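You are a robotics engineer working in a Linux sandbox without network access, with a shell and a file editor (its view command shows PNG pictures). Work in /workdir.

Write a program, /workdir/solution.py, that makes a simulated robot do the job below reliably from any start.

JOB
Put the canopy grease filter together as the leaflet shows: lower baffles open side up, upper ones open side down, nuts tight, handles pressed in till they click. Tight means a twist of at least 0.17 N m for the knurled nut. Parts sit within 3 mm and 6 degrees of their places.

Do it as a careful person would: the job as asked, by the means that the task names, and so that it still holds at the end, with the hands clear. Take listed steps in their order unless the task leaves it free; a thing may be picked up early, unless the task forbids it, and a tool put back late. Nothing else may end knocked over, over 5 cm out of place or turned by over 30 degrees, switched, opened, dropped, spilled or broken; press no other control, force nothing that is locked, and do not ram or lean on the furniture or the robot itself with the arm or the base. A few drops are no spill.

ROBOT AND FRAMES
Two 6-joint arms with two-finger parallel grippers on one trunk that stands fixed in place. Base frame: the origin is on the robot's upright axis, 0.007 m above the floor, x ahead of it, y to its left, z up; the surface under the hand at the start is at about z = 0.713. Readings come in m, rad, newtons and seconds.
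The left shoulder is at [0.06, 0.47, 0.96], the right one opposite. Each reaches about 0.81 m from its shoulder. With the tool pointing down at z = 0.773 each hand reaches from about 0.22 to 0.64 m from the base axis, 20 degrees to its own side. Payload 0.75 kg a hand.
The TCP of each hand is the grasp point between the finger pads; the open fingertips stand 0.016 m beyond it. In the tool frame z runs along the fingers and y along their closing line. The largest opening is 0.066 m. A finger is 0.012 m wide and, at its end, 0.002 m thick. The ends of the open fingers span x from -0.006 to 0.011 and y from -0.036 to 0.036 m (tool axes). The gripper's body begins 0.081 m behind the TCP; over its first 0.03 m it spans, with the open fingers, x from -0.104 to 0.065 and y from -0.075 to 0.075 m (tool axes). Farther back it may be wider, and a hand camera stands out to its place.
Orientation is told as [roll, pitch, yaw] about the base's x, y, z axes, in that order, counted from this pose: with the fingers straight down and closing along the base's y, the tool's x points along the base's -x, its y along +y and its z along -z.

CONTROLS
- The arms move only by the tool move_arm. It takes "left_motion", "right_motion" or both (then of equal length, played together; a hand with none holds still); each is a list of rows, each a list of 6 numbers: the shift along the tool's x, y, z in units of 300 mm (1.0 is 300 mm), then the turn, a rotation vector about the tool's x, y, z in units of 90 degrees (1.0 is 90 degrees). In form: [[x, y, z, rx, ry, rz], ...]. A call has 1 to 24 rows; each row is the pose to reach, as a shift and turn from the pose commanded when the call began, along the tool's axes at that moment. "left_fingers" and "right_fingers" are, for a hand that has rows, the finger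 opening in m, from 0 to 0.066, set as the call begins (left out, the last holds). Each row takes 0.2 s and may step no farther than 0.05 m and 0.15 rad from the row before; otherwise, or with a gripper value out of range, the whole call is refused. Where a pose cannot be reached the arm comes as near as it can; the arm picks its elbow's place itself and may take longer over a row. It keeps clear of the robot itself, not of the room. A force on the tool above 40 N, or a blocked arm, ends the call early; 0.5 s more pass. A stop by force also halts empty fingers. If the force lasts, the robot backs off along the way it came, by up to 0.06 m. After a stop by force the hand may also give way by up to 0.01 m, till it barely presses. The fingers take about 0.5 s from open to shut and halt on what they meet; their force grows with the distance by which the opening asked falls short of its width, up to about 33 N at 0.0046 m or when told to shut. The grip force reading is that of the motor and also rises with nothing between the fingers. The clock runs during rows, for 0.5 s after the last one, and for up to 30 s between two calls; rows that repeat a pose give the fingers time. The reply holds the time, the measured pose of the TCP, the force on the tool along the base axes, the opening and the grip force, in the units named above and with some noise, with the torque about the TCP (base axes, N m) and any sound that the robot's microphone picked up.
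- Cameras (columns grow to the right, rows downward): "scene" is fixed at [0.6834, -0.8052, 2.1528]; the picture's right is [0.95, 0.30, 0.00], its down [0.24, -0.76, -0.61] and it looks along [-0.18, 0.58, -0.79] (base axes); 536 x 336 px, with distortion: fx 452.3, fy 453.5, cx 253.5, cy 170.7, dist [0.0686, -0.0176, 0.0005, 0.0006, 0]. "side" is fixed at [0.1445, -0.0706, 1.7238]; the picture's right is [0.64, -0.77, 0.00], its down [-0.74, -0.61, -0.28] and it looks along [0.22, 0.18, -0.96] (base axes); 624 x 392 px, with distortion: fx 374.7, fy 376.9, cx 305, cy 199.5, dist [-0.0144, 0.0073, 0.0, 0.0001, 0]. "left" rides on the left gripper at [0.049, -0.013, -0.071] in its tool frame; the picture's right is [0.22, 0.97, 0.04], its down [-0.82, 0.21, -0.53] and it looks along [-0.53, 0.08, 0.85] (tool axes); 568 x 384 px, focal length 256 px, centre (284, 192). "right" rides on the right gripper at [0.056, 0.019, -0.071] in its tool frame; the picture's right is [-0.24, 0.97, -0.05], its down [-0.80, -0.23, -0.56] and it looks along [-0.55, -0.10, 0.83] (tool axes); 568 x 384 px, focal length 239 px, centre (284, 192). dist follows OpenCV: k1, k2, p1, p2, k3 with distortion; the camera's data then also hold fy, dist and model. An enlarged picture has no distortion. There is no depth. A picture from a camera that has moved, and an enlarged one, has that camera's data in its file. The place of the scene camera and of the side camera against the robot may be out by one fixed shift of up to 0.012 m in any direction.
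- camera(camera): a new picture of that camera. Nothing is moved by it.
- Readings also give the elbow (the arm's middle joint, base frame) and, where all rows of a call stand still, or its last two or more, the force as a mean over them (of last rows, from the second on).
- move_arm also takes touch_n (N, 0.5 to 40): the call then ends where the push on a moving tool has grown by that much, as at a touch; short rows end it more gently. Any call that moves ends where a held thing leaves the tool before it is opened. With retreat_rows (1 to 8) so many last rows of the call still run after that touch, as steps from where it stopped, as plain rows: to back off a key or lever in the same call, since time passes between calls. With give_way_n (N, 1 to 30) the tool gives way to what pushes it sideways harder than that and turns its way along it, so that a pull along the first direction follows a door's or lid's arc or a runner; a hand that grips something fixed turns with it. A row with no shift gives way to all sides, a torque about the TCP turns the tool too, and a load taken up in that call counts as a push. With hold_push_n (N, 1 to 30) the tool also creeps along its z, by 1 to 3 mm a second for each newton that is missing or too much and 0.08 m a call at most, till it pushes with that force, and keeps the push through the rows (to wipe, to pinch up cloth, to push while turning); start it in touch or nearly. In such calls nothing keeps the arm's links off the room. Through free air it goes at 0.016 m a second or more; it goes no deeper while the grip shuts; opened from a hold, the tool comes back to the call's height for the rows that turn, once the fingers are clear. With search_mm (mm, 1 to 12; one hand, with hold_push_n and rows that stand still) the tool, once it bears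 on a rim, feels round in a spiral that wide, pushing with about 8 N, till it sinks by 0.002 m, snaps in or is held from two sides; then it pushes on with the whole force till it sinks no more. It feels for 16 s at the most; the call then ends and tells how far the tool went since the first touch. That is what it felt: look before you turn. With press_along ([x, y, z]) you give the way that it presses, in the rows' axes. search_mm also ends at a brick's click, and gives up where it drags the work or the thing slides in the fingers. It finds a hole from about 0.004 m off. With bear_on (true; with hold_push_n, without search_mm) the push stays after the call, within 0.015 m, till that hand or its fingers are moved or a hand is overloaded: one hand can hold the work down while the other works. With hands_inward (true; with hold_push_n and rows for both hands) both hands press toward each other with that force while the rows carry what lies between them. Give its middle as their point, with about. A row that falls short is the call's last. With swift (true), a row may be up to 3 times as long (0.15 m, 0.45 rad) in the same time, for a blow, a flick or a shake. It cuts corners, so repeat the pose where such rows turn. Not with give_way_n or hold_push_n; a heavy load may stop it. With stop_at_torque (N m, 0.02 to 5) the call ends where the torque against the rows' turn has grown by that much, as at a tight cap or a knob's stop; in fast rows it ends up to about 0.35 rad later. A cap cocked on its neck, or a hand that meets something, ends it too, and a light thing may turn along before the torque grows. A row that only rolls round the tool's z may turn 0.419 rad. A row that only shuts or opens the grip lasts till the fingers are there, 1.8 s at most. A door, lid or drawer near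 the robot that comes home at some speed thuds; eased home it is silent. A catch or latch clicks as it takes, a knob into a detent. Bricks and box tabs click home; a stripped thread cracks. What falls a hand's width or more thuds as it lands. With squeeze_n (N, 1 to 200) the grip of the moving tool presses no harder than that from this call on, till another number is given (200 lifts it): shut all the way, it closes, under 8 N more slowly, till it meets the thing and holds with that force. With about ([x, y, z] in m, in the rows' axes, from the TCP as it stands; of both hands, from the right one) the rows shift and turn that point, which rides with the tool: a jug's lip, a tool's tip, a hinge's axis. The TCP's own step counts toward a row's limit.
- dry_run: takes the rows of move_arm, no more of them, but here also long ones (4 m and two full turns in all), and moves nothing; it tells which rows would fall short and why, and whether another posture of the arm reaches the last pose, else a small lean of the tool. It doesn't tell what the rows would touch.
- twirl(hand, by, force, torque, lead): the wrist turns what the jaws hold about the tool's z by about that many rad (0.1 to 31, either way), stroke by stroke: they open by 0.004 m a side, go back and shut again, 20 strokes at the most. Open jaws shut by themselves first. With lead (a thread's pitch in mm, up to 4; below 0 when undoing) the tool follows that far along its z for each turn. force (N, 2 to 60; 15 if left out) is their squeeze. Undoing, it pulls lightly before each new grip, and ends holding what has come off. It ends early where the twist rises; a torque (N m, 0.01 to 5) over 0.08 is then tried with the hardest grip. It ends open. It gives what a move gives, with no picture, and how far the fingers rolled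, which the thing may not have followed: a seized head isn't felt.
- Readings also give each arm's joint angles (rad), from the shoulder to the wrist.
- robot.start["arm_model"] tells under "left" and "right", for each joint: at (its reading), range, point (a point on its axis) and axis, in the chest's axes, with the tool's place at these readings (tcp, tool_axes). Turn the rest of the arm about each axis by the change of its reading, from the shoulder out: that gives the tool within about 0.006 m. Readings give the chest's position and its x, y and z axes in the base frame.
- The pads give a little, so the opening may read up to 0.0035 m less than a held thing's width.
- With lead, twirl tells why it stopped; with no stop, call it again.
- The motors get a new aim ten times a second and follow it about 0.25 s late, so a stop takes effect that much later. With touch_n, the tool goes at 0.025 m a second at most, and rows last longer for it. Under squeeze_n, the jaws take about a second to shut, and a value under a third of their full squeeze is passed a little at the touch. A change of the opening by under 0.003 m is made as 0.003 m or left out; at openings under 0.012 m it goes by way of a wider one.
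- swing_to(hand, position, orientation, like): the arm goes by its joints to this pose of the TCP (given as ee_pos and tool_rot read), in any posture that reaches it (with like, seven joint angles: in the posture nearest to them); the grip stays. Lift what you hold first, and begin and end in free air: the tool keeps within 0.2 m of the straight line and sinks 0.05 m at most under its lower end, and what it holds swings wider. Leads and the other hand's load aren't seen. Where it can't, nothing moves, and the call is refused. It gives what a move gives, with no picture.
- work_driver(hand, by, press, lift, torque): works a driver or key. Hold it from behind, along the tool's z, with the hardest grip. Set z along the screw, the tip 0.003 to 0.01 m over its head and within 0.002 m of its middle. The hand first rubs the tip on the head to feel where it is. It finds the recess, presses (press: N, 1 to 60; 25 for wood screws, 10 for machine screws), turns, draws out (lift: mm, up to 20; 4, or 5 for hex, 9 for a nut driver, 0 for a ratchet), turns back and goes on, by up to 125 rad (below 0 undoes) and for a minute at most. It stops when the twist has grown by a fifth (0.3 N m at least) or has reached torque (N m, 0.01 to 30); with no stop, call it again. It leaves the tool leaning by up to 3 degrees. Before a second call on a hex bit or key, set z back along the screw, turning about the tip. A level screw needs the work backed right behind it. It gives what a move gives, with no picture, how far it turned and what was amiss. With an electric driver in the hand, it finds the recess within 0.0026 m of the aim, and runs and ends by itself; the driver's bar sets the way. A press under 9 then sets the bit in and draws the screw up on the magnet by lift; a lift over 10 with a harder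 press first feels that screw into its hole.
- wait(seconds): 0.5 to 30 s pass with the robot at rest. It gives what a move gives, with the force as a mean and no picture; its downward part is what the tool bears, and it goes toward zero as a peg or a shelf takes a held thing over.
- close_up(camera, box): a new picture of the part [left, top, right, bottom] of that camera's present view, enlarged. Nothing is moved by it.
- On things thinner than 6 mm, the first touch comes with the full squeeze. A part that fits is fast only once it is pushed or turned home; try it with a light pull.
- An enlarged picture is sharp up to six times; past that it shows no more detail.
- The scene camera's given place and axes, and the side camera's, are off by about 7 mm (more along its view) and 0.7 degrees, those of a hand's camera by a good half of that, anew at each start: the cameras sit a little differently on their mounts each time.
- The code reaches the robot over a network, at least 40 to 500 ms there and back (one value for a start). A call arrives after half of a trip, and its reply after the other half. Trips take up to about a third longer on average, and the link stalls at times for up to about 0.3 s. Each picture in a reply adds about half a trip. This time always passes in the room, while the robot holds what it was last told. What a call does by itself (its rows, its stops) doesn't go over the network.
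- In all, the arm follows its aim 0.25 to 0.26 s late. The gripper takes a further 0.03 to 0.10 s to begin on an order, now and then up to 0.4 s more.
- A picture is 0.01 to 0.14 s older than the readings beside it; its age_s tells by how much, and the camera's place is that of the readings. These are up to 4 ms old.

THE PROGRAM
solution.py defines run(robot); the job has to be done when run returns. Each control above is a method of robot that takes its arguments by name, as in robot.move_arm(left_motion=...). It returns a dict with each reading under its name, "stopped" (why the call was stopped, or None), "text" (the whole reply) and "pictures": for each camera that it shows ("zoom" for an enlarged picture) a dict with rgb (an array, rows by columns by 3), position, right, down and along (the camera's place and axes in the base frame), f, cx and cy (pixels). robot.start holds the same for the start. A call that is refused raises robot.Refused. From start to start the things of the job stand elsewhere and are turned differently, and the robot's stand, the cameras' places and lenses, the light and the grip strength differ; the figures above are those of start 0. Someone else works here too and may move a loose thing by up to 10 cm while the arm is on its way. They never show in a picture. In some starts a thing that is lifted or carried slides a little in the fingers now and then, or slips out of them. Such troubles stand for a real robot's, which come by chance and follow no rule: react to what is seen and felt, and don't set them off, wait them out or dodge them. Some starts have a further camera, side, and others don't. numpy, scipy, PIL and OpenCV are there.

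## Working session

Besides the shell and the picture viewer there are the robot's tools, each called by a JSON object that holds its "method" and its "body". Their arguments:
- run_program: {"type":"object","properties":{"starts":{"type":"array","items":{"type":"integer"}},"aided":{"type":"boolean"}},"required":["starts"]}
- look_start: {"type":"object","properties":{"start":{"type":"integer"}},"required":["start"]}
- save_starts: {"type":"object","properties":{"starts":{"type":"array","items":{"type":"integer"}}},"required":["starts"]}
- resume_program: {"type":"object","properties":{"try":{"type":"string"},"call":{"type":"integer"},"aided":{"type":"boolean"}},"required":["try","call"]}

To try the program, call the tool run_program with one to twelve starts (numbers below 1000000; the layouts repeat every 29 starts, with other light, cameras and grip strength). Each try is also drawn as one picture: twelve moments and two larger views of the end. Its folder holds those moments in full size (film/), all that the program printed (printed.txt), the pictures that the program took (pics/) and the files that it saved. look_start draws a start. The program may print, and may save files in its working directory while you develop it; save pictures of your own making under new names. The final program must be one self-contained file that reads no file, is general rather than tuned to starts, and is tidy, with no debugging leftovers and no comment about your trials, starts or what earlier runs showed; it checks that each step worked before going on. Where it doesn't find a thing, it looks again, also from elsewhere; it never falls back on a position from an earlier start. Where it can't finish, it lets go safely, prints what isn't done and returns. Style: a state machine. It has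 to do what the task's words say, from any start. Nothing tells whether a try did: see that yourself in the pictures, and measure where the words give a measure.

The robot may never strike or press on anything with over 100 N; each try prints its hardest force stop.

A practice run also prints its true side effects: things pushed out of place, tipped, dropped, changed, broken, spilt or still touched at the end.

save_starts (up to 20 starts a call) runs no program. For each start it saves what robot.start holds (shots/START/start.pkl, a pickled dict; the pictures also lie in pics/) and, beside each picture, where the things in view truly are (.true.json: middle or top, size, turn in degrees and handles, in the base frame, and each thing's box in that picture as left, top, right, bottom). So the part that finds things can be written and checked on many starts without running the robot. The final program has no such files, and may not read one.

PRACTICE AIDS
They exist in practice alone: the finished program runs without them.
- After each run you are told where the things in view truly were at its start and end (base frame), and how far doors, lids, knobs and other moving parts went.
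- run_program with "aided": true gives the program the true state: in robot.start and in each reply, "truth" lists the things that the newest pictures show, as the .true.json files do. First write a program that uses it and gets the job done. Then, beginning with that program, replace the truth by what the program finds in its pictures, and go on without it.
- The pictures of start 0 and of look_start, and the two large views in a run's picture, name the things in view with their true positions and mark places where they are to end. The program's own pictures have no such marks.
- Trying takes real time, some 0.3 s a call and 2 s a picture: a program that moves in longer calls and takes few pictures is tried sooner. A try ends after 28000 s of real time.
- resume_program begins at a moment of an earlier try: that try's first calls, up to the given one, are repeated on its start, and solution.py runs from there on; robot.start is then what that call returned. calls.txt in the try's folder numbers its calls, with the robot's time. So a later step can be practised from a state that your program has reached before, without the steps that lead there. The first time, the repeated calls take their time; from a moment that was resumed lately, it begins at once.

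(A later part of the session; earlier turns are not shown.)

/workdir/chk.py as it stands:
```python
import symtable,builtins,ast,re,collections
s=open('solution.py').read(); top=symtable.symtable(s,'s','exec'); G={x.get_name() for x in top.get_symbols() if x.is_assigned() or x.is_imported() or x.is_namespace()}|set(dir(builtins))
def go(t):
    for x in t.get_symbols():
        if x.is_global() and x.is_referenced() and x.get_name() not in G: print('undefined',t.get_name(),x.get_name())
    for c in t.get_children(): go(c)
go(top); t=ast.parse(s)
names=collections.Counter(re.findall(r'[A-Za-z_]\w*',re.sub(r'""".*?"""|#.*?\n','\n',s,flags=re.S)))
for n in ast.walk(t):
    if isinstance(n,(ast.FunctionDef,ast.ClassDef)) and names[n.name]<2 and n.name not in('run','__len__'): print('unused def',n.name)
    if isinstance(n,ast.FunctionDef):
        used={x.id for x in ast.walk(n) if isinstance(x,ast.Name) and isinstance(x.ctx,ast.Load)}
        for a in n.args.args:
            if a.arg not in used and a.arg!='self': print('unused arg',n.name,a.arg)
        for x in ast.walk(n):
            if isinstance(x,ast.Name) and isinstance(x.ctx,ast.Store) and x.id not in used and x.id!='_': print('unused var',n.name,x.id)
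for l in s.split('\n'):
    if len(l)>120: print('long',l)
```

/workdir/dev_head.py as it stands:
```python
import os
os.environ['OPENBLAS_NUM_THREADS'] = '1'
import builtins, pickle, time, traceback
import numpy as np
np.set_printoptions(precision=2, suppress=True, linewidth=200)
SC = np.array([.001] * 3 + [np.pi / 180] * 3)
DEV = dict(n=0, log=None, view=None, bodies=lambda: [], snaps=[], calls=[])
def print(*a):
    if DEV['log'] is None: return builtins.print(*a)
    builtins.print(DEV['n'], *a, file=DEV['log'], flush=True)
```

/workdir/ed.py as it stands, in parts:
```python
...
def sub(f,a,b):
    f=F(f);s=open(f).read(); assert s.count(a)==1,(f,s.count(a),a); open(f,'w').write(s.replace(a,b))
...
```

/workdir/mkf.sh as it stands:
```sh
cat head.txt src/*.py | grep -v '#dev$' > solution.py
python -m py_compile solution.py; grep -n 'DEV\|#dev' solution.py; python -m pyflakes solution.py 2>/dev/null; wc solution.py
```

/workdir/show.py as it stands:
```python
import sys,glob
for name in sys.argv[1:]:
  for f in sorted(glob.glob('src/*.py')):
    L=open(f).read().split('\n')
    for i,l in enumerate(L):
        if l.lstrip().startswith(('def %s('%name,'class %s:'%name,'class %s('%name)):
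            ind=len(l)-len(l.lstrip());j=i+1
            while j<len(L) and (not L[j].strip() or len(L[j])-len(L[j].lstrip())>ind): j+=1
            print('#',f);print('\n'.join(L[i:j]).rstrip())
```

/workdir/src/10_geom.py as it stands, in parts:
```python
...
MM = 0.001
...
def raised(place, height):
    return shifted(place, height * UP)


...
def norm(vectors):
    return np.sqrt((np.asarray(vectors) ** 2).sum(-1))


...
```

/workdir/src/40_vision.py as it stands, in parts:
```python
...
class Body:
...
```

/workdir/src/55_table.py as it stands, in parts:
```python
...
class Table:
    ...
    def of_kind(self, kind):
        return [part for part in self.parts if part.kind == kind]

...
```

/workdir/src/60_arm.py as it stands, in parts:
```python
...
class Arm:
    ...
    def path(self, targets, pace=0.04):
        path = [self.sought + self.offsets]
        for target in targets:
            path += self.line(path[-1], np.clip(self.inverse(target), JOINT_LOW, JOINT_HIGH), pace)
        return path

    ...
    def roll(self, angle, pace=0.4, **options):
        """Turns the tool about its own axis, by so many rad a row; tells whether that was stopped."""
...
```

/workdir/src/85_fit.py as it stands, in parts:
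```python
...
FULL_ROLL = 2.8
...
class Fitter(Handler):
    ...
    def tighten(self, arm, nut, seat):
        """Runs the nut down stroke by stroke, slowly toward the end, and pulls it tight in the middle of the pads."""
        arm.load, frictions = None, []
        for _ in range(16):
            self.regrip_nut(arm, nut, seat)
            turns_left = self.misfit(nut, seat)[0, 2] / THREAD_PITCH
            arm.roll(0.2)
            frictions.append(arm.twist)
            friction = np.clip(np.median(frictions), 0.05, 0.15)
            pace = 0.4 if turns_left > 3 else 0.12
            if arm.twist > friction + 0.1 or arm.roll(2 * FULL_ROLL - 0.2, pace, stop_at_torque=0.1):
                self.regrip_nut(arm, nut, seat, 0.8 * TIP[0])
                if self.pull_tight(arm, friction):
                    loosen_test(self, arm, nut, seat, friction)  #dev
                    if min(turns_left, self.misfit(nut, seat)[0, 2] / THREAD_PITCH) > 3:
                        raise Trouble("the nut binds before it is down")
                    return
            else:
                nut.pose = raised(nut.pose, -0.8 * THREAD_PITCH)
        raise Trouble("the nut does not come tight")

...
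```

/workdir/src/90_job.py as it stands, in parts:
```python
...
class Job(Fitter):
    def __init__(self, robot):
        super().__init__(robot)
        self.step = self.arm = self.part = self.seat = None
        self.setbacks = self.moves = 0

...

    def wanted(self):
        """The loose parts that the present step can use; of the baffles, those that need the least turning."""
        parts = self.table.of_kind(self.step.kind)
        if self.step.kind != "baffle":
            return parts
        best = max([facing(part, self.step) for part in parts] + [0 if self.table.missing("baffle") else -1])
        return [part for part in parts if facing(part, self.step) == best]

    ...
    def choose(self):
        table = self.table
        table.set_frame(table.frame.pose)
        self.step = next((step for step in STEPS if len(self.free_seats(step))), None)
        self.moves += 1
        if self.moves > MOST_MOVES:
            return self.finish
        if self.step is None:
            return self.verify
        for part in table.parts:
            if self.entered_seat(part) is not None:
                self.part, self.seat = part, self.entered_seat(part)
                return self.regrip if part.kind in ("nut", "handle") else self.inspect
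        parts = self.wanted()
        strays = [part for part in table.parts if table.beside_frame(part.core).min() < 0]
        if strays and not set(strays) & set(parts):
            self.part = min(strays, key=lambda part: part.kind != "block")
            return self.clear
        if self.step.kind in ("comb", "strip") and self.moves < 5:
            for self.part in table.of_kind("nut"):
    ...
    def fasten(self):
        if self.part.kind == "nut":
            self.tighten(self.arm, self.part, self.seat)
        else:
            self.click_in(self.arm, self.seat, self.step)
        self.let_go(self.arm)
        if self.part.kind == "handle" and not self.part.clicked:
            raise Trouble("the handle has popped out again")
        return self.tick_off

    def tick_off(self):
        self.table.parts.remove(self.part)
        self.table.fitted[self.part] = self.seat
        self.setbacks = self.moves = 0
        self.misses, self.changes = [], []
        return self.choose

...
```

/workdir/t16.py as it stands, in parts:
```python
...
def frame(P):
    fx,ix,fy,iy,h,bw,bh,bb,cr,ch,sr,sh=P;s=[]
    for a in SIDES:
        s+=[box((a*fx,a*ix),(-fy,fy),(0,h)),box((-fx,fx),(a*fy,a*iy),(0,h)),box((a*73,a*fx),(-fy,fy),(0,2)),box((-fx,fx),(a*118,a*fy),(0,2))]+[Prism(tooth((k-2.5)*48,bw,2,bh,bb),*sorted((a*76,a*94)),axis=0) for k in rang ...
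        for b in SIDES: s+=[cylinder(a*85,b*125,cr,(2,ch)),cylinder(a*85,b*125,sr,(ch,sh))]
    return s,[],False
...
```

View /workdir/tmp/a.png

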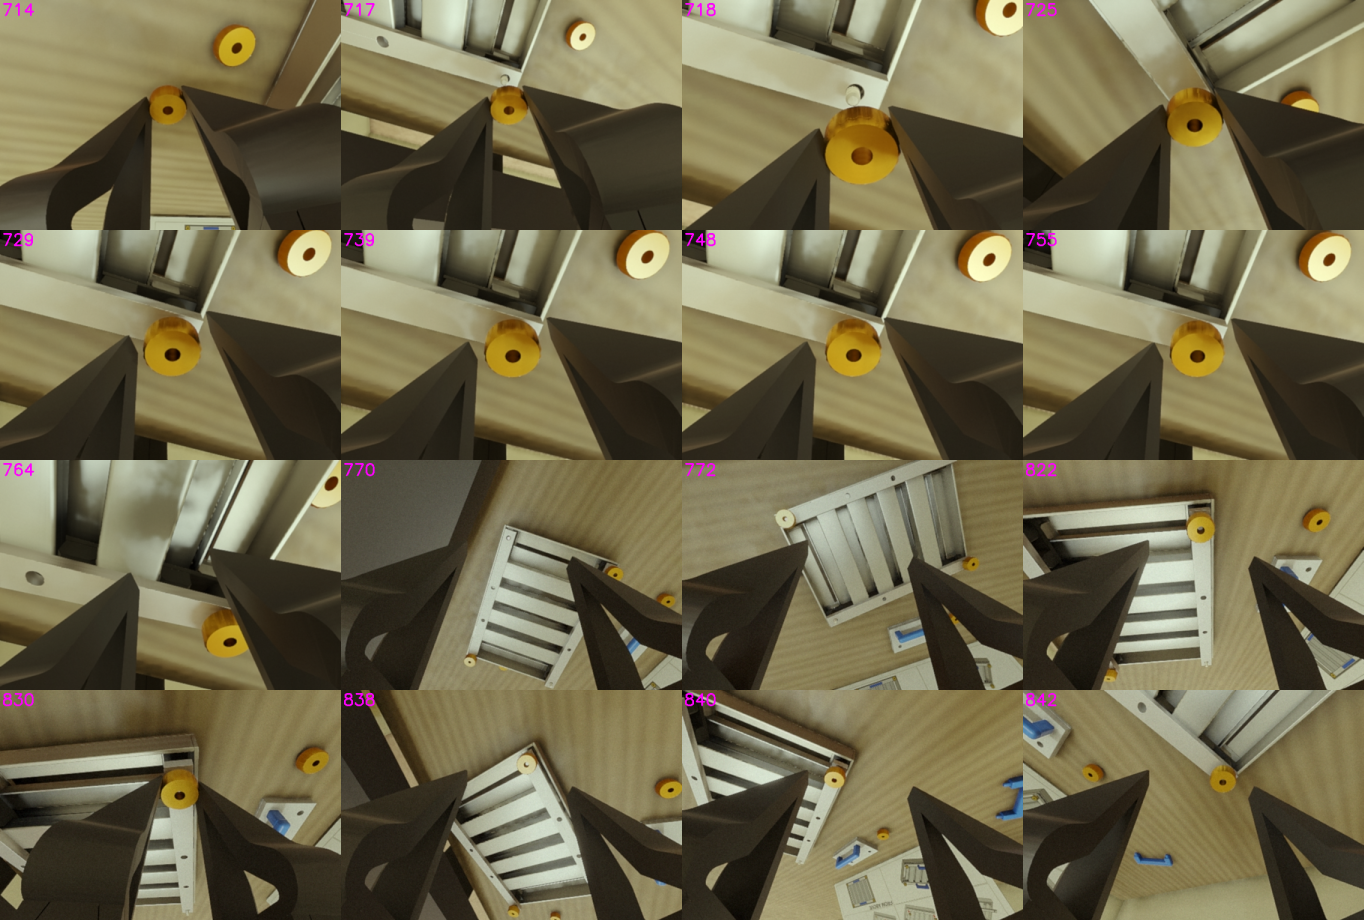

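```bash
cd /workdir && cat src/55_table.py; python show.py perches STEPS turned_seats 2>/dev/null; grep -n "STEPS = " -A12 src/*.py | head -40
```

```text
# ---------------------------------------------------------------------------
# The table. A candidate for a part is its likeness, its body, and how near
# to it another part may lie.
# ---------------------------------------------------------------------------

WORK_LOW, WORK_HIGH, ROUGH_LEVEL = np.array([0.15, -0.47]), np.array([0.8, 0.72]), 0.72
SHOULDER, PLATE_EDGE = np.array([0.06, 0.47, 0.96]), 0.175
KIT = {"comb": 2, "block": 1, "handle": 2, "strip": 2, "baffle": 9, "nut": 4}
LEAST_LIKENESS = {"comb": 0.5, "block": 0.5, "handle": 0.57, "strip": 0.58, "baffle": 0.6, "nut": 0.64}
STANCES = {"baffle": [np.eye(4), UPSIDE_DOWN],
           "handle": [pose([0, 0, 10 * MM]), pose([0, 0, 5.7 * MM], rot_x(np.pi / 2)),
                      pose([0, 0, 11.5 * MM], rot_x(np.pi / 2))]}


def fallen_stances(kind):
    """The ways in which a part may lie on other things."""
    length = 2 * SHAPES[kind].high[0] / MM
    rolls = (0, 30, -30, 60, -60, 90, -90, 150, -150, 180)[:6 if kind in ("strip", "block") else None]
    return [resting(kind, rot_y(np.arctan2(rise, length)) @ rot_x(roll * DEG), low * MM) for roll in rolls
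            for low in range(0, 50, 7) for rise in (0, 7, 14, 22, 30, 40, 52, 66) if low + rise / 2 < 50]


def tumbled(body):
    """The doubt about the pose of a body that need not lie flat."""
    return spread(3, [10, 5, 5], body.pose[:3, :3])


class Table:
    """What lies where: the frame, the loose parts, and the fitted parts with their seats in the frame."""

    def __init__(self, frame):
        self.frame, self.level, self.parts, self.fitted = frame, frame.pose[2, 3], [], {}
        self.wall = pose([0, 0.59, 0])
        self.leaflet = pose([0.58, 0.2, 0], rot_z(-np.pi / 2))
        self.area = None

    @property
    def assembly(self):
        return [self.frame, *self.fitted]

    @property
    def bodies(self):
        return self.assembly + self.parts

    def of_kind(self, kind):
        return [part for part in self.parts if part.kind == kind]

    def missing(self, kind):
        return KIT[kind] - sum(body.kind == kind for body in self.bodies)

    def set_frame(self, place):
        self.frame.pose = pose([*place[:2, 3], self.level], rot_z(heading(place)))
        for part, seat in self.fitted.items():
            part.pose = self.frame.pose @ seat

    def beside_frame(self, points):
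        """How far points lie beside the frame, seen from above; below zero over it."""
        return (np.abs(apply(inv(self.frame.pose), points)) - self.frame.shape.high)[..., :2].max(-1)

    def way_round(self, start, end):
        """The corners by which to go round the frame instead of over it."""
        signs = np.array([(-1, -1, 0), (1, -1, 0), (1, 1, 0), (-1, 1, 0)])
        corners = apply(self.frame.pose, signs * (self.frame.shape.high + 0.025))
        ways = [list(way) for count in range(4) for way in itertools.permutations(corners, count)]

        def cost(way):
            points = np.linspace([start, *way], [*way, end], 30)
            risk = 1 + 8 * (self.beside_frame(points) < 0.012).mean(0)
            return (risk * norm((points[-1] - points[0])[:, :2])).sum()

        return min(ways, key=cost)

    def overlaps(self, body, others, least=6 * MM):
        return any(min(other.distance(body.core).min(), 1 if other is self.frame else body.distance(other.core).min())
                   < (MM if "handle" in (body.kind, other.kind) else least) for other in others)

    def lies_flat(self, part):
        return abs(part.bottom - self.level) < 3 * MM and np.abs(part.pose[2, :3]).max() > 0.9995

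    def near(self, body):
        """The bodies that may hide some of this one."""
        return [other for other in self.bodies if other is not body and other.distance(body.core).min() < 45 * MM]

    def try_out(self, views, body, doubt, tries=0):
        """Fits a body that may lie about there; tells how like it the best views look."""
        best, others = best_views(views, body), self.near(body)
        if len(best) < min(len(views), 2):
            return 0
        shown, unknown = [tinted(view, body.kind) for view in best], Unknown(body, doubt, body.middle)
        if tries:
            unknown.move(hunt(shown, [body], unknown, others, tries)[0])
        fit(shown, [body], [unknown], others, (3, 2, 1.2) if doubt[0, 0] > MM ** 2 else (2, 1.2), 6.0)
        if body.kind == "handle":
            fit(best, [body], [unknown], others, (2, 1.2), 6.0)
        return likeness(best, body, others)

    def lying(self, kind, evidence, views):
        """Parts of a kind that may lie as they were laid out, and how like them the views look."""
        bodies = [Body(kind, place) for stance in STANCES.get(kind, [np.eye(4)])
                  for _, place in evidence.matches(Body(kind, raised(stance, self.level)), 3 * self.missing(kind) + 8)]
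        play = (3, [10, 5, 5]) if kind == "handle" else ([3, 3, 0.6], [0.2, 0.2, 2])
        return [(self.try_out(views, body, spread(*play, body.pose[:3, :3])), body, 6 * MM) for body in bodies
                if not self.overlaps(body, self.bodies)
                and (self.area is None or self.room(body.core).min() > -10 * MM)]

    def fallen(self, kind, evidence, views, guesses):
        """The same for parts that may lie anyhow, by the evidence or somewhere round the guesses."""
        matches = [match for stance in fallen_stances(kind)
                   for match in evidence.matches(Body(kind, raised(stance, self.level)), 2)]
        bodies = []
        for merit, place in sorted(matches, key=lambda match: -match[0]):
            body = Body(kind, place)
            if (merit > 0.2 and len(bodies) < 24 and self.room(body.middle) > -10 * MM
                    and sum(norm(body.middle - other.middle) < 10 * MM for other in bodies) < 8):
                bodies.append(body)
        found = [(self.try_out(views, body, tumbled(body)) - 0.03, body, MM) for body in bodies]
        for guess in guesses:
            for step in RANDOM.multivariate_normal(np.zeros(6), spread([35, 12, 0], [0, 4, 4]), 100):
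                body = Body(kind, guess.pose @ stepped(np.eye(4), step))
                body.pose = raised(body.pose, self.level + RANDOM.uniform(5, 50) * MM - body.middle[2])
                doubt = spread([6, 6, 5], [10, 2, 2], body.pose[:3, :3])
                found.append((self.try_out(views, body, doubt, 3000) - 0.06, body, MM))
        return [item for item in found if item[1].bottom > self.level - 6 * MM
                and self.distance(item[1].core[2:-2], self.parts, room=False).min() > MM]

    def handles(self, views, low, high):
        """Handles that may lie anyhow where the views are blue, and how like them the views look."""
        if self.area is not None:
            low, high = np.clip([low, high], self.area.min(0) - 0.08, self.area.max(0) + 0.08)
        cell, corner = 4 * MM, np.r_[low, self.level]
        points = corner + cell * np.moveaxis(np.indices((np.r_[high - low, 0.09] / cell + 1).astype(int)), 0, -1)
        volume = blue_share(views, points.reshape(-1, 3)).reshape(points.shape[:3]) ** 2
        volume[volume > 0.05] *= self.distance(points[volume > 0.05], room=False) > 2 * MM
        volume *= self.room(points) > -5 * MM
        bodies = [Body("handle", place) for place in handles_in(volume, corner, cell, 14)]
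        found = [(self.try_out(views, body, tumbled(body)) - 0.03, body, MM) for body in bodies]
        return [item for item in found if item[1].bottom > self.level - 6 * MM
                and np.median(self.distance(apply(item[1].pose, SPINE), room=False)) > 3 * MM]

    def yellow_spots(self, views, low, high):
        """The places, on the table or on things, where a nut may lie by its colour."""
        points = np.concatenate([grid(low, high, self.level + height * MM, 3 * MM) for height in range(9, 60, 8)])
        support = np.minimum(points[:, 2] - self.level, self.distance(points - 8 * MM * UP, room=False))
        points = points[(self.room(points) > 7 * MM) & (support < 10 * MM)]
        merits = yellowness(views, points, [body for body in self.bodies if body.kind == "nut"])
        for _ in range(2 * self.missing("nut") + 3):
            if merits.max(initial=0) > 0.02:
                spot = points[merits.argmax()]
                DEV['merit'] = merits.max()  #dev
                near = norm((points - spot) * [1, 1, 0.6]) < 17 * MM
                yield np.average(points, 0, merits ** 2 * near * (points[:, 2] == spot[2]))
                merits[near] = 0

    def nuts(self, views, low, high):
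        """Nuts in all the ways in which they may lie at yellow spots, and how like them the views look."""
        found = []
        for spot in self.yellow_spots(views, low, high):
            lying = spot[2] < self.level + 20 * MM
            leaning = self.distance(spot[None], room=False)[0] < 14 * MM
            for tilt in range(0, 181, 30):
                for rotation in rot_z(np.arange(0, 360, 30 if tilt % 180 else 360) * DEG) @ rot_x(tilt * DEG):
                    body = Body("nut", pose([*spot[:2], self.level]) @ resting("nut", rotation))
                    aloft = Body("nut", shifted(body.pose, spot - body.middle))
                    body.merit = aloft.merit = DEV['merit']  #dev
                    if lying and tilt % 90 == 0:
                        found.append((self.try_out(views, body, spread([3, 3, 1], [0.3, 0.3, 12]), 300), body, MM))
                    if leaning:
                        found.append((self.try_out(views, aloft, spread(3, 10)) - 0.1, aloft, MM))
        return found

    def find(self, views, low, high, anyhow=False, guesses=(), caution=0.0):
        """Adds the parts still missing that the views show between these corners, or as guessed."""
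        @functools.cache
        def evidence(tint):
            shown = [tinted(view, tint) for view in views]
            if anyhow and not tint:
                shown = [unexplained(view, self.bodies) for view in shown]
            return Evidence(shown, low, high, self.level)

        for kind in filter(self.missing, KIT):
            own = [guess for guess in guesses if guess.kind == kind]
            found = [(self.try_out(views, body, spread([0.7, 0.4, 1], [0.5, 0.7, 0.15], body.pose[:3, :3])), body, MM)
                     for body in map(copy.copy, own)]
            if found: print('guesses', np.sort([f[0] for f in found])[::-1][:6])  #dev
            edges = evidence(kind if kind == "handle" else None)
            found += self.lying(kind, edges, views)
            if anyhow:
                by_colour = {"nut": self.nuts, "handle": self.handles}.get(kind)
                found += by_colour(views, low, high) if by_colour else self.fallen(kind, edges, views, own[-1:])
            if kind == "nut":
                found = [(share + nut_bonus(views, nut), nut, least) for share, nut, least in found if share > 0.5]
            DEV['found'] = found  #dev
            out, missing = [], self.missing(kind)  #dev
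            for share, body, least in sorted(found, key=lambda item: -item[0]):
                if not self.overlaps(body, self.parts, least): out.append('%.2f' % share + ('/%.2f' % body.merit if hasattr(body, 'merit') else ''))  #dev
                likely = share > LEAST_LIKENESS[kind] + caution
                if likely and self.missing(kind) and not self.overlaps(body, self.parts, least):
                    self.parts.append(body)
                    if anyhow: print('found', kind, (body.middle - self.level * UP) / MM, round(heading(body.pose) / DEG), body.pose[2, :3])  #dev
            print(kind, *out[:missing], '|', *out[missing:missing + 1])  #dev

    def confirm(self, part, views, least=0.45):
        """Refines where a part lies; tells whether it is there at all."""
        before, others = part.pose, self.near(part)
        if self.lies_flat(part):
            doubt = spread([2.5, 2.5, 0.6], [0.3, 0.3, 1.5])
        else:
            doubt = spread([2, 2, 1], [1, 0.5, 2], part.pose[:3, :3])
        locate([tinted(view, part.kind) for view in views], [part], Unknown(part, doubt, part.middle), others, 500)
        if part.kind == "handle":
            fit(views, [part], [Unknown(part, doubt / 4, part.middle)], others, (2, 1, 0.7))
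        share = likeness(views, part, others)
        if len(views) == 1 or share < .6: print('confirm', part.kind, round(share, 2), step_between(before, part.pose) / SC)  #dev
        if share < least:
            part.pose = before
        return share >= least

    def follow_frame(self, views):
        """Finds the frame anew, if the views show it."""
        best = best_views(views, self.frame, 4)
        if not best or coverage(best, self.frame.skin).mean() < 0.7:
            return
        results, places = [], [self.frame.pose]
        for place in places:
            self.set_frame(place)
            unknown = Unknown(self.assembly, spread([6, 6, 0.5], [0.1, 0.1, 3]))
            share, _ = locate(best, self.assembly, unknown, self.parts)
            results.append((share, self.frame.pose))
            if share < 0.45 and len(places) == 1:
                evidence = Evidence(views, WORK_LOW, WORK_HIGH, self.level)
                matches = evidence.matches(Body("frame", pose(self.level * UP)), 4)
                places += [place for _, place in matches]
        share, place = max(results, key=lambda result: result[0])
        print('follow', round(share, 2), step_between(places[0], place) / SC)  #dev
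        self.set_frame(place if share > 0.4 else places[0])

    def update(self, views, low, high, guesses, caution=0.0):
        """Drops the parts that the views no longer show at their places, and seeks all that are missing."""
        self.follow_frame(views)
        for part in list(self.parts):
            if coverage(views, part.core).min() > 0.6 and not self.confirm(part, best_views(views, part)):
                self.parts.remove(part)
        self.find(views, low, high, True, guesses, caution)

    def check_face(self, views, baffle):
        """Corrects which way up a baffle lies, by all views of it so far; tells how sure that is."""
        if abs(baffle.pose[2, 2]) < 0.9:
            return 9
        for view in best_views(views, baffle, 10):
            baffle.reliefs[view.pose.tobytes()] = relief(view, baffle, self.near(baffle))
        votes = sum(np.clip((value - 0.1) / 0.06, -1.5, 1) for value in baffle.reliefs.values() if value is not None)
        if votes and (votes > 0) != baffle.upright:
            print('flip', baffle.middle, np.array([v for v in baffle.reliefs.values() if v]))  #dev
            baffle.pose = baffle.pose @ UPSIDE_DOWN
            doubt = spread([6, 1, 0.5], [0.2, 0.2, 0.5], baffle.pose[:3, :3])
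            locate(best_views(views, baffle), [baffle], Unknown(baffle, doubt), self.near(baffle))
        return abs(votes)

    def shows_collar(self, view, nut):
        """Whether a close view shows a collar on top of this nut."""
        turned = Body("nut", flipped(nut) if nut.upright else nut.pose)
        share, _ = locate([view], [turned], Unknown(turned, spread([1.5, 1.5, 1], 0.3), turned.middle), tries=500)
        outline = Outline(view, turned, gap=2.0)
        support = outline.support()[np.abs(norm(outline.local[:, :2]) - COLLAR * MM) < MM]
        return support.sum() > (1.24 - share) * len(support)

    def find_bounds(self, views):
        """Finds the foot of the wall on the left and that of the leaflet behind the parts."""
        corners = np.concatenate([body.corners for body in self.bodies])
        line = Body("line", pose(self.level * UP), Shape([box((-205, 205), (0, 0.3), (0, 0.3))], spacing=4 * MM))

        def foot(low, high, way, play):
            for _, place in Evidence(views, low, high, self.level).matches(line, 40):
                turned = wrap(heading(place) - way, np.pi)
                place = pose(place[:3, 3], rot_z(way + turned))
                x, y, _ = apply(inv(place), corners).T
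                if abs(turned) < play and -0.12 < y[np.abs(x) < 0.17].max(initial=-1) < 6 * MM:
                    yield place

        x, y, _ = self.frame.pose[:3, 3]
        leftmost = corners[:, 1].max()
        self.wall = next(foot((0.15, leftmost - 0.05), (0.9, 0.9), 0, 0.35), pose([0, leftmost, 0]))
        across = heading(self.wall) - np.pi / 2
        feet = foot((x + 0.12, -0.15), (0.9, 0.6), across, 0.07)
        self.leaflet = next((place for place in feet if abs(place[1, 3] - y) < 0.13),
                            pose([corners[np.abs(corners[:, 1] - y) < 0.17, 0].max(), y, 0], rot_z(across)))
        corners = np.r_[corners, apply(self.leaflet, [(-0.35, -0.005, 0), (0.35, -0.005, 0)])]
        self.area = cv2.convexHull(np.float32(corners[:, :2]))[:, 0]
        print("bounds", [(v[:2, 3], round(heading(v) / DEG)) for v in (self.wall, self.leaflet)])  #dev

    def inside(self, point):
        """How far a point lies within the part of the table on which the kit was laid out."""
        return cv2.pointPolygonTest(self.area, tuple(point[:2].tolist()), True)

    def room(self, points):
        """How far points stay from the wall, the leaning leaflet, and the robot's own base plate and shoulders."""
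        wall = -apply(inv(self.wall), points)[..., 1]
        local = apply(inv(self.leaflet), points)
        leaflet = np.maximum(np.abs(local[..., 0]) - 0.22, 0.6 * (points[..., 2] - self.level) - 0.8 * local[..., 1])
        plate = np.maximum(points[..., 0] - PLATE_EDGE, points[..., 2] - 0.86)
        shoulder = np.hypot(points[..., 0] - SHOULDER[0], np.abs(points[..., 1]) - SHOULDER[1]) - 0.075
        return np.minimum(np.minimum(wall, leaflet), np.minimum(plate, shoulder))

    def distance(self, points, ignore=(), room=True):
        """How far points stay from the room and all things in it, up to 25 mm."""
        result = np.minimum(self.room(points) + (not room), 25 * MM)
        x, y, z = np.moveaxis(points, -1, 0)
        for body in self.bodies:
            if body not in ignore:
                low, high = body.corners.min(0) - 25 * MM, body.corners.max(0) + 25 * MM
                near = (z < high[2]) & (y > low[1]) & (y < high[1]) & (x > low[0]) & (x < high[0])
                if near.any():
                    result[near] = np.minimum(result[near], body.distance(points[near]))
        return result

    def clearance(self, places, opening, ignore=()):
        """How much room a hand has at each of these poses; it needs more, the farther from its fingertips."""
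        if len(places) > 1000:
            return np.concatenate([self.clearance(half, opening, ignore) for half in np.array_split(places, 2)])
        points = carried(places, HULL + opening * HULL_OPENING)
        above_table = np.where(HULL_OPENING[:, 1] == 0, points[..., 2] - self.level, 1)
        return (np.minimum(self.distance(points, ignore), above_table) - 0.04 * (TIP[2] - HULL[:, 2])).min(-1)

    def free_spots(self, part, up, count=40000):
        """Poses at which the part, with this direction of it upright, would lie clear of all else; and by how much.
        Where room is scarce it may stick out a little from where the kit was laid out."""
        cell, low = 2 * MM, self.area.min(0) - 0.2
        lying, found = Body(part.kind, resting(part.kind, righting(up))), []
        for overhang in (0, 0, 0, 10 * MM, 20 * MM, 20 * MM, 30 * MM, 30 * MM):
            free = np.zeros(((np.ptp(self.area, axis=0) + 0.4) / cell).astype(int)[::-1], np.uint8)
            cv2.fillConvexPoly(free, np.int32((self.area - low) / cell), 1)
            cv2.polylines(free, [np.int32((self.area - low) / cell)], True, 1, 1 + int(2 * overhang / cell))
            for body in self.bodies:
                if body is not part and body not in part.riders:
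                    cv2.fillConvexPoly(free, cv2.convexHull(np.int32((body.corners[:, :2] - low) / cell)), 0)
            spots = np.c_[RANDOM.uniform(self.area.min(0), self.area.max(0), (count, 2)), np.full(count, self.level)]
            places = pose(spots, rot_z(RANDOM.uniform(-np.pi, np.pi, count)))
            distances = cv2.distanceTransform(free, cv2.DIST_L2, 3) * cell
            for points in (lying.corners, np.r_[lying.skin, lying.core]):
                points = carried(places, points)
                column, row = np.moveaxis((points[..., :2] - low) / cell, -1, 0).astype(int)
                room = np.minimum(distances[row, column], self.room(points)).min(1)
                places, room = places[room > 5 * MM], room[room > 5 * MM]
            found.append((places @ lying.pose, room))
            if sum(len(room) for _, room in found) > 200:
                break
        return map(np.concatenate, zip(*found))
# src/75_plan.py
def perches(step, seat):
    """The ways in which a part may lie over its seat: in it, with an end on the frame's wall, or on its guides."""
    length = 2 * SHAPES[step.kind].high[0]
    if step.kind == "baffle":
        rise = WALL * MM - apply(seat, SHAPES["baffle"].corners)[:, 2].min()
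        ways = [(0, 0, 0)] + [(side * shift * MM, *(0, rise)[::side]) for side in SIDES for shift in range(2, 22, 3)]
    elif step.kind == "nut":
        ways = [(0, height, height) for height in np.linspace(0, step.entry, 4)]
    else:
        heights = np.linspace(0, step.entry, int(step.entry / (6 * MM)) + 2)
        ways = [(0, *ends) for ends in itertools.product(heights, heights)]
    along = seat[:3, 0]
    return [stepped(seat, np.r_[shift * along + (a + b) / 2 * UP, cross(along, UP) * (b - a) / (length - abs(shift))])
            for shift, a, b in ways]
# src/75_plan.py
def turned_seats(kind, seats):
    """Each seat in all the turns in which the part fits it."""
    turns = pose(rotation=rot_z(np.arange(0, 360, 45 if kind == "nut" else 180) * DEG))
    return np.concatenate([seat @ turns for seat in seats])
src/30_parts.py:95:STEPS = [Step(name, kind, seats, *np.multiply(heights, MM)) for name, kind, seats, heights in (
src/30_parts.py-96-    ("lower baffles", "baffle", [seat_at(0, k * PITCH, 3) for k in range(-2, 3)], (25, 1, 7)),
src/30_parts.py-97-    ("combs", "comb", [seat_at(a * STUD_X, 0, 17, 90) for a in SIDES], (34, 5, 5)),
src/30_parts.py-98-    ("upper baffles", "baffle", [seat_at(0, (k + 0.5) * PITCH, 21) @ UPSIDE_DOWN for k in range(-2, 2)], (14, 0, 4.5)),
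src/30_parts.py-99-    ("clamp strips", "strip", [seat_at(a * STUD_X, 0, 35, 90) for a in SIDES], (16, 1, 3.5)),
src/30_parts.py-100-    ("nuts", "nut", [seat_at(a * STUD_X, b * STUD_Y, 44) for a in SIDES for b in SIDES], (7.5, 7, 10.5)),
src/30_parts.py-101-    ("handles", "handle", [seat_at(a * STUD_X, 0, 43, 90) for a in SIDES], (6.5, 2.5, 5)))]
```

```bash
cd /workdir && cat e17.py e5.py mk.sh; cat /tmp/tq.py; python /tmp/tq.py 2>&1 | tail -45; python show.py roll flipped take lift check_faces; grep -n '"nut"' src/30_parts.py src/20_shape.py
```

```text
MORE = 1
_fasten = Job.fasten
def fasten(self):
    if DEV.get('done'): return _fasten(self)
    DEV['done'] = 1
    arm, table = self.arm, self.table
    self.let_go(arm)
    _, baffle, grasp, _, _ = self.best_pull(self.free_seats(self.step))
    self.check_frame(self.hover(arm, baffle.pose @ grasp)); self.grip(arm, baffle, grasp)
    arm.move(shifted(arm.pose, np.array([26, -18, -1]) * MM), pace=0.006, rest=1)
    raise Trouble("the frame is not where it was")
Job.fasten = fasten
MORE = 2
def main(robot):
    J, state = begin(robot)
    J.__dict__.setdefault('setbacks', 0); J.__dict__.setdefault('moves', 0); J.views = J.views or []; J.__dict__.setdefault('changes', [])
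    out = []; stop = len(J.table.fitted) + MORE if robot.start["t"] > 1 else 99
    while state:
        try: state = state()
        except (Trouble, robot.Refused) as t:
            out.append('%d %s' % (DEV['n'], ('DROP ' + J.part.kind) if 'slipped' in str(t) else str(t)[4:44])); state = J.after(t)
            if len(out) > 24 or J.setbacks > 7 or len(J.table.fitted) >= stop: state = J.report
        if len(J.table.fitted) >= stop and state and state.__name__ == 'choose': state = J.finish
        if state and state.__name__ in ('choose', 'review'): snap(); checkpoint(J, state)
    builtins.print('; '.join(out)); builtins.print('FITTED', len(J.table.fitted))
cat dev_head.py src/*.py dev_tail.py e0.py "$@" > solution.py
import glob,pickle,re,numpy as np
n=0;stops=[]
for f in sorted(glob.glob('runs/05[1457]*/rec.pkl')+glob.glob('runs/068*/rec.pkl')):
    C=[c for c in pickle.load(open(f,'rb'))['calls'] if c[1]!='close_up']
    for k,(i,name,kw,rep) in enumerate(C):
        if 'stop_at_torque' in kw:
            h='left' if 'left_motion' in kw else 'right'; n+=1
            T=lambda j:C[j][3][h+'_wrist_torque'][2]; W=lambda j:round(C[j][3][h+'_grip_width']*1000,1)
            m=re.search(r'row (\d+)',rep['stopped'] or '')
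            if m: stops.append((int(m.group(1)),len(kw[h+'_motion']),T(k-1),T(k),W(k-1),W(k)))
            if W(k)<21 or (not m and T(k)>0.17) or (m and 'torque' not in rep['stopped']):
                print(f[5:-8],i,len(kw[h+'_motion']),m and m.group(1),[T(j) for j in (k-2,k-1,k)],[W(j) for j in (k-2,k-1,k)],(rep['stopped'] or '')[28:50])
s=np.array(stops);print(n,len(s));print(np.percentile(s,[5,25,50,75,95],axis=0))
import collections;print(sorted(collections.Counter((int(a[1]),int(a[0])) for a in s).items()))
051_start145 817 14 14 [-0.01, 0.06, -0.12] [22.6, 22.6, 19.3] ): the torque grew by 
051_start156 654 14 14 [-0.03, -0.04, -0.28] [22.8, 22.8, 20.4] ): the torque grew by 
054_start161 609 14 13 [-0.03, -0.03, -0.21] [22.1, 22.1, 19.4] ): the torque grew by 
054_start161 861 14 14 [-0.03, 0.03, -0.3] [22.6, 22.3, 19.7] ): the torque grew by 
055_start23 793 14 13 [0.04, 0.09, -0.19] [22.5, 22.5, 20.7] ): the torque grew by 
055_start24 647 14 14 [-0.02, 0.04, -0.1] [22.3, 22.3, 20.5] ): the torque grew by 
057_start47 689 14 14 [0.0, 0.07, -0.11] [22.2, 22.2, 18.1] d): the torque grew by
057_start55 629 14 13 [-0.01, 0.01, -0.11] [22.3, 22.3, 18.3] ): the torque grew by 
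068_start203 733 14 13 [0.0, -0.02, -0.37] [22.2, 22.2, 20.0] ): the torque grew by 
068_start211 649 14 14 [-0.03, 0.07, -0.15] [22.2, 22.2, 20.0] ): the torque grew by 
068_start211 812 14 13 [0.03, 0.01, -0.18] [22.2, 22.2, 19.6] ): the torque grew by 
068_start212 738 14 13 [0.05, 0.01, -0.13] [22.3, 22.3, 19.1] ): the torque grew by 
1392 191
[[ 1.200e+01  1.400e+01 -2.000e-02 -2.800e-01  2.210e+01  2.045e+01]
 [ 1.300e+01  2.300e+01  1.000e-02 -2.150e-01  2.220e+01  2.210e+01]
 [ 1.300e+01  2.300e+01  4.000e-02 -1.800e-01  2.240e+01  2.230e+01]
 [ 1.400e+01  2.300e+01  7.000e-02 -1.400e-01  2.270e+01  2.240e+01]
 [ 1.800e+01  2.300e+01  1.000e-01 -7.500e-02  2.290e+01  2.270e+01]]
[((14, 11), 1), ((14, 12), 1), ((14, 13), 22), ((14, 14), 13), ((23, 5), 1), ((23, 6), 2), ((23, 9), 2), ((23, 10), 1), ((23, 11), 2), ((23, 12), 14), ((23, 13), 55), ((23, 14), 44), ((23, 15), 13), ((23, 16), 6), ((23, 17), 2), ((23, 18), 4), ((23, 19), 1), ((23, 20), 4), ((23, 21), 1), ((23, 22), 1), ((23, 23), 1)]
# src/60_arm.py
    def roll(self, angle, pace=0.4, **options):
        """Turns the tool about its own axis, by so many rad a row; tells whether that was stopped."""
        calls = int(abs(angle) / pace / 24) + 1
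        step = angle / calls * np.eye(6)[5]
        for _ in range(calls):
            self.sought = self.sought + step
            if self.send(np.linspace(0, step, int(abs(step[5]) / pace) + 2)[1:], **options):
                return True
        return False
# src/40_vision.py
def flipped(body):
    """The pose of a body when it is turned over where it lies."""
    centre = (body.shape.low + body.shape.high) / 2
    return body.pose @ pose(centre, rot_x(np.pi)) @ pose(-centre)
# src/80_handle.py
    def take(self, arm, part, grasp):
        view = self.hover(arm, part.pose @ grasp)
        if not self.table.confirm(part, [view], 0.45 if self.misses or part.kind == "handle" else 0.58):
            self.misses.append(part.pose @ grasp)
            raise Trouble(f"the {part.kind} is not where it was")
        if part.kind == "nut" and abs(part.pose[2, 2]) > 0.95 and self.table.shows_collar(view, part) == part.upright:
            part.pose = flipped(part)
            raise Rethink("the nut lies on its other face")
        if not np.isfinite(self.effort(arm, (part.pose @ grasp)[None], part, 1.5 * MM, play=0)[0]):
            raise Rethink(f"the {part.kind} can't be taken that way")
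        self.grip(arm, part, grasp)
        part.riders = {rider: inv(part.pose) @ rider.pose for rider in self.with_riders(part)[1:]}
        arm.load = part
# src/80_handle.py
    def lift(self, arm):
        arm.rise(25 * MM)
        arm.load.clicked = False
        self.check_load(arm, arm.look())
        if arm.load.corners[:, 0].min() < PLATE_EDGE + 10 * MM:
            self.draw_out(arm)
# src/70_survey.py
    def check_faces(self, views):
        """Makes sure which way up the loose baffles lie, from more views if that doesn't tally with the leaflet."""
        table = self.table
        for enough in (1, 2, 3, 0):
            unsure = [baffle for baffle in table.of_kind("baffle") if table.check_face(views, baffle) < enough]
            if sum(body.kind == "baffle" and body.upright for body in table.bodies) == len(STEPS[0].seats):
                return
            views += [self.look_at(baffle.core, earlier=views) for baffle in unsure]
src/30_parts.py:83:          "nut": nut_shape(), "handle": handle_shape(), "block": block_shape()}
src/30_parts.py:100:    ("nuts", "nut", [seat_at(a * STUD_X, b * STUD_Y, 44) for a in SIDES for b in SIDES], (7.5, 7, 10.5)),
```

```bash
cd /workdir && cat > /tmp/p1.py <<'EOF'
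import sys; sys.path.insert(0,'.')
from ed import *
sub(85,'''"""Runs the nut down stroke by stroke, slowly toward the end, and pulls it tight in the middle of the pads."""''','''"""Runs the nut down in slow strokes, and pulls it tight in the middle of the pads."""''')
sub(85,'''            pace = 0.4 if turns_left > 3 else 0.12
''','')
sub(85,'arm.roll(2 * FULL_ROLL - 0.2, pace, stop_at_torque=0.1)','arm.roll(2 * FULL_ROLL - 0.2, pace=0.12, stop_at_torque=0.1)')
sub(90,'self.step = self.arm = self.part = self.seat = None','self.step = self.arm = self.part = self.seat = self.threaded = None')
sub(90,'''    def wanted(self):''','''    def keep_on_stud(self):
        """A nut that is seen close to the stud whose thread it has taken counts as still on it."""
        seated = Body("nut", self.table.frame.pose @ self.threaded)
        for nut in self.table.of_kind("nut"):
            *aside, height = nut.middle - seated.middle
            if norm(aside) < 9 * MM and abs(height) < 15 * MM:
                nut.pose = raised(seated.pose, np.clip(height, 0, self.step.entry))

    def wanted(self):''')
sub(90,'''            return self.verify
        for part in table.parts:''','''            return self.verify
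        if self.threaded is not None and self.setbacks < 5:
            self.keep_on_stud()
        for part in table.parts:''')
sub(90,'''            self.tighten(self.arm, self.part, self.seat)''','''            self.threaded = self.seat
            self.tighten(self.arm, self.part, self.seat)''')
sub(90,'''        self.misses, self.changes = [], []
        return self.choose''','''        self.misses, self.changes, self.threaded = [], [], None
        return self.choose''')
EOF
python /tmp/p1.py && sed -i "s/J.__dict__.setdefault('changes', \[\])/J.__dict__.setdefault('changes', []); J.__dict__.setdefault('threaded', None)/" e5.py && sh mkf.sh && python chk.py; cat resume.txt; head -3 runs/070_start205/calls.txt; cat e0.py | head -40; sh mk.sh e5.py e17.py
```

```text
  2871  17817 148230 solution.py
/workdir/runs/068_start205/ck/883.pkl
1 3.1 s move_arm
2 5.4 s move_arm
3 5.7 s close_up
RESUME = None
def checkpoint(J, state):
    J.views = []
    for a in J.arms: a.masks = {}; a.lens.rgb = a.lens.tone = None
    keep = [(b, b.shape) for b in J.table.bodies]
    for b, _ in keep: b.shape = None
    os.makedirs('ck', exist_ok=True)
    class P(pickle.Pickler):
        def persistent_id(s, o):
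            if isinstance(o, type) and o.__name__ in globals() and globals()[o.__name__] is o and o.__module__ == Job.__module__: return o.__name__
    import gzip
    P(gzip.open('ck/%d.pkl' % (DEV['n'] + DEV.get('n0', 0)), 'wb', 1)).dump((J, state.__name__))
    for b, s in keep: b.shape = s
def restore(f):
    import gzip
    class U(pickle.Unpickler):
        def persistent_load(s, n): return type('S', (), dict(__new__=lambda c, *a: object.__new__(c))) if n == 'Step' else globals()[n]
    J, name = U(gzip.open(f)).load()
    for b in J.table.bodies + [J.part or J.table.frame]: b.shape = SHAPES[b.kind]; b.__dict__.setdefault('reliefs', {}); b.__dict__.setdefault('clicked', False)
    J.__dict__.setdefault('misses', [])
    DEV['J'] = J
    J.step = next((s for s in STEPS if len(J.free_seats(s))), None)
    for a in J.arms: a.__dict__.setdefault('last_load', None)
    DEV['bodies'] = lambda: J.table.bodies; DEV['n0'] = int(f.split('/')[-1][:-4])
    return J, getattr(J, name)
def begin(robot):
    if robot.start['t'] > 1: return restore(open('/workdir/resume.txt').read().strip())
    J = DEV['J'] = Job(robot); return J, J.prepare
def st(arm, t=''):
    r = arm.reply; n = arm.name
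    print(t, 'tip', apply(inv(DEV['J'].table.frame.pose) @ arm.pose, [0, 0, .016]) / MM, 'F', r[n + '_ft_force'], 'T', r[n + '_wrist_torque'], 'w', r[n + '_grip_width'], r[n + '_grip_force'], 'roll', round(arm.readings[5], 2))
def begin(robot):
    if robot.start['t'] > 1:
        best = None
        for f in open('/workdir/resume.txt').read().split():
            J, s = restore(f)
            d = sum(norm(a.forward(a.readings)[:3, 3] - robot.start[a.name + '_ee_pos']) for a in J.arms)
            if best is None or d < best[0]: best = d, f
        print('resume', best)
        return restore(best[1])
```

```bash
cd /workdir && grep -c keep_on_stud solution.py && tail -5 solution.py
```

```text
2
    _, baffle, grasp, _, _ = self.best_pull(self.free_seats(self.step))
    self.check_frame(self.hover(arm, baffle.pose @ grasp)); self.grip(arm, baffle, grasp)
    arm.move(shifted(arm.pose, np.array([26, -18, -1]) * MM), pace=0.006, rest=1)
    raise Trouble("the frame is not where it was")
Job.fasten = fasten
```

{"method": "resume_program", "body": {"try": "068_start205", "call": 883}}

```text
start 205: the program ran to its end; ended at 1967 s after 160 calls; force stops 0; side effects: none; picture: runs/072_start205/film.png
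truly, at the start (base frame, m): 
truly, at the end (base frame, m): filter frame middle [0.401, 0.206, 0.736], turned -92.0 degrees; baffle middle [0.4, 0.158, 0.721], turned -92.0 degrees; baffle middle [0.402, 0.254, 0.721], turned -92.0 degrees; baffle middle [0.406, 0.302, 0.721], turned 88.0 degrees; baffle middle [0.398, 0.11, 0.721], turned 88.0 degrees; baffle middle [0.402, 0.206, 0.721], turned -92.0 degrees; baffle middle [0.402, 0.23, 0.74], turned 88.0 degrees; baffle middle [0.405, 0.277, 0.74], turned 88.0 degrees; baffle middle [0.399, 0.134, 0.74], turned 88.0 degrees; baffle middle [0.401, 0.181, 0.74], turned 88.0 degrees; spacer comb middle [0.486, 0.202, 0.738], turned -92.0 degrees; clamp bar middle [0.486, 0.203, 0.751], turned -92.0 degrees; spacer comb middle [0.317, 0.209, 0.738], turned -92.0 degrees; clamp bar middle [0.317, 0.21, 0.751], turned -92.0 degrees; filter handle middle [0.519, 0.402, 0.716], turned 16.0 degrees; filter handle middle [0.628, 0.182, 0.733], turned 78.0 degrees
33 frame is not where it was
FITTED 17
calls 160 real 560 cpu 16
```

```bash
cd /workdir && sh mk.sh e5.py && grep -n "def loosen_test" -A3 solution.py | head; du -sh runs; df -h . | tail -1
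```

```text
3010:def loosen_test(J, arm, nut, seat, friction):
3011-    if not DEV.get('loosen'): return
3012-    DEV['loosen'] -= 1
3013-    J.regrip_nut(arm, nut, seat, 0.8 * TIP[0])
9.6G	runs
/dev/vda        252G   12G   70G  14% /
```

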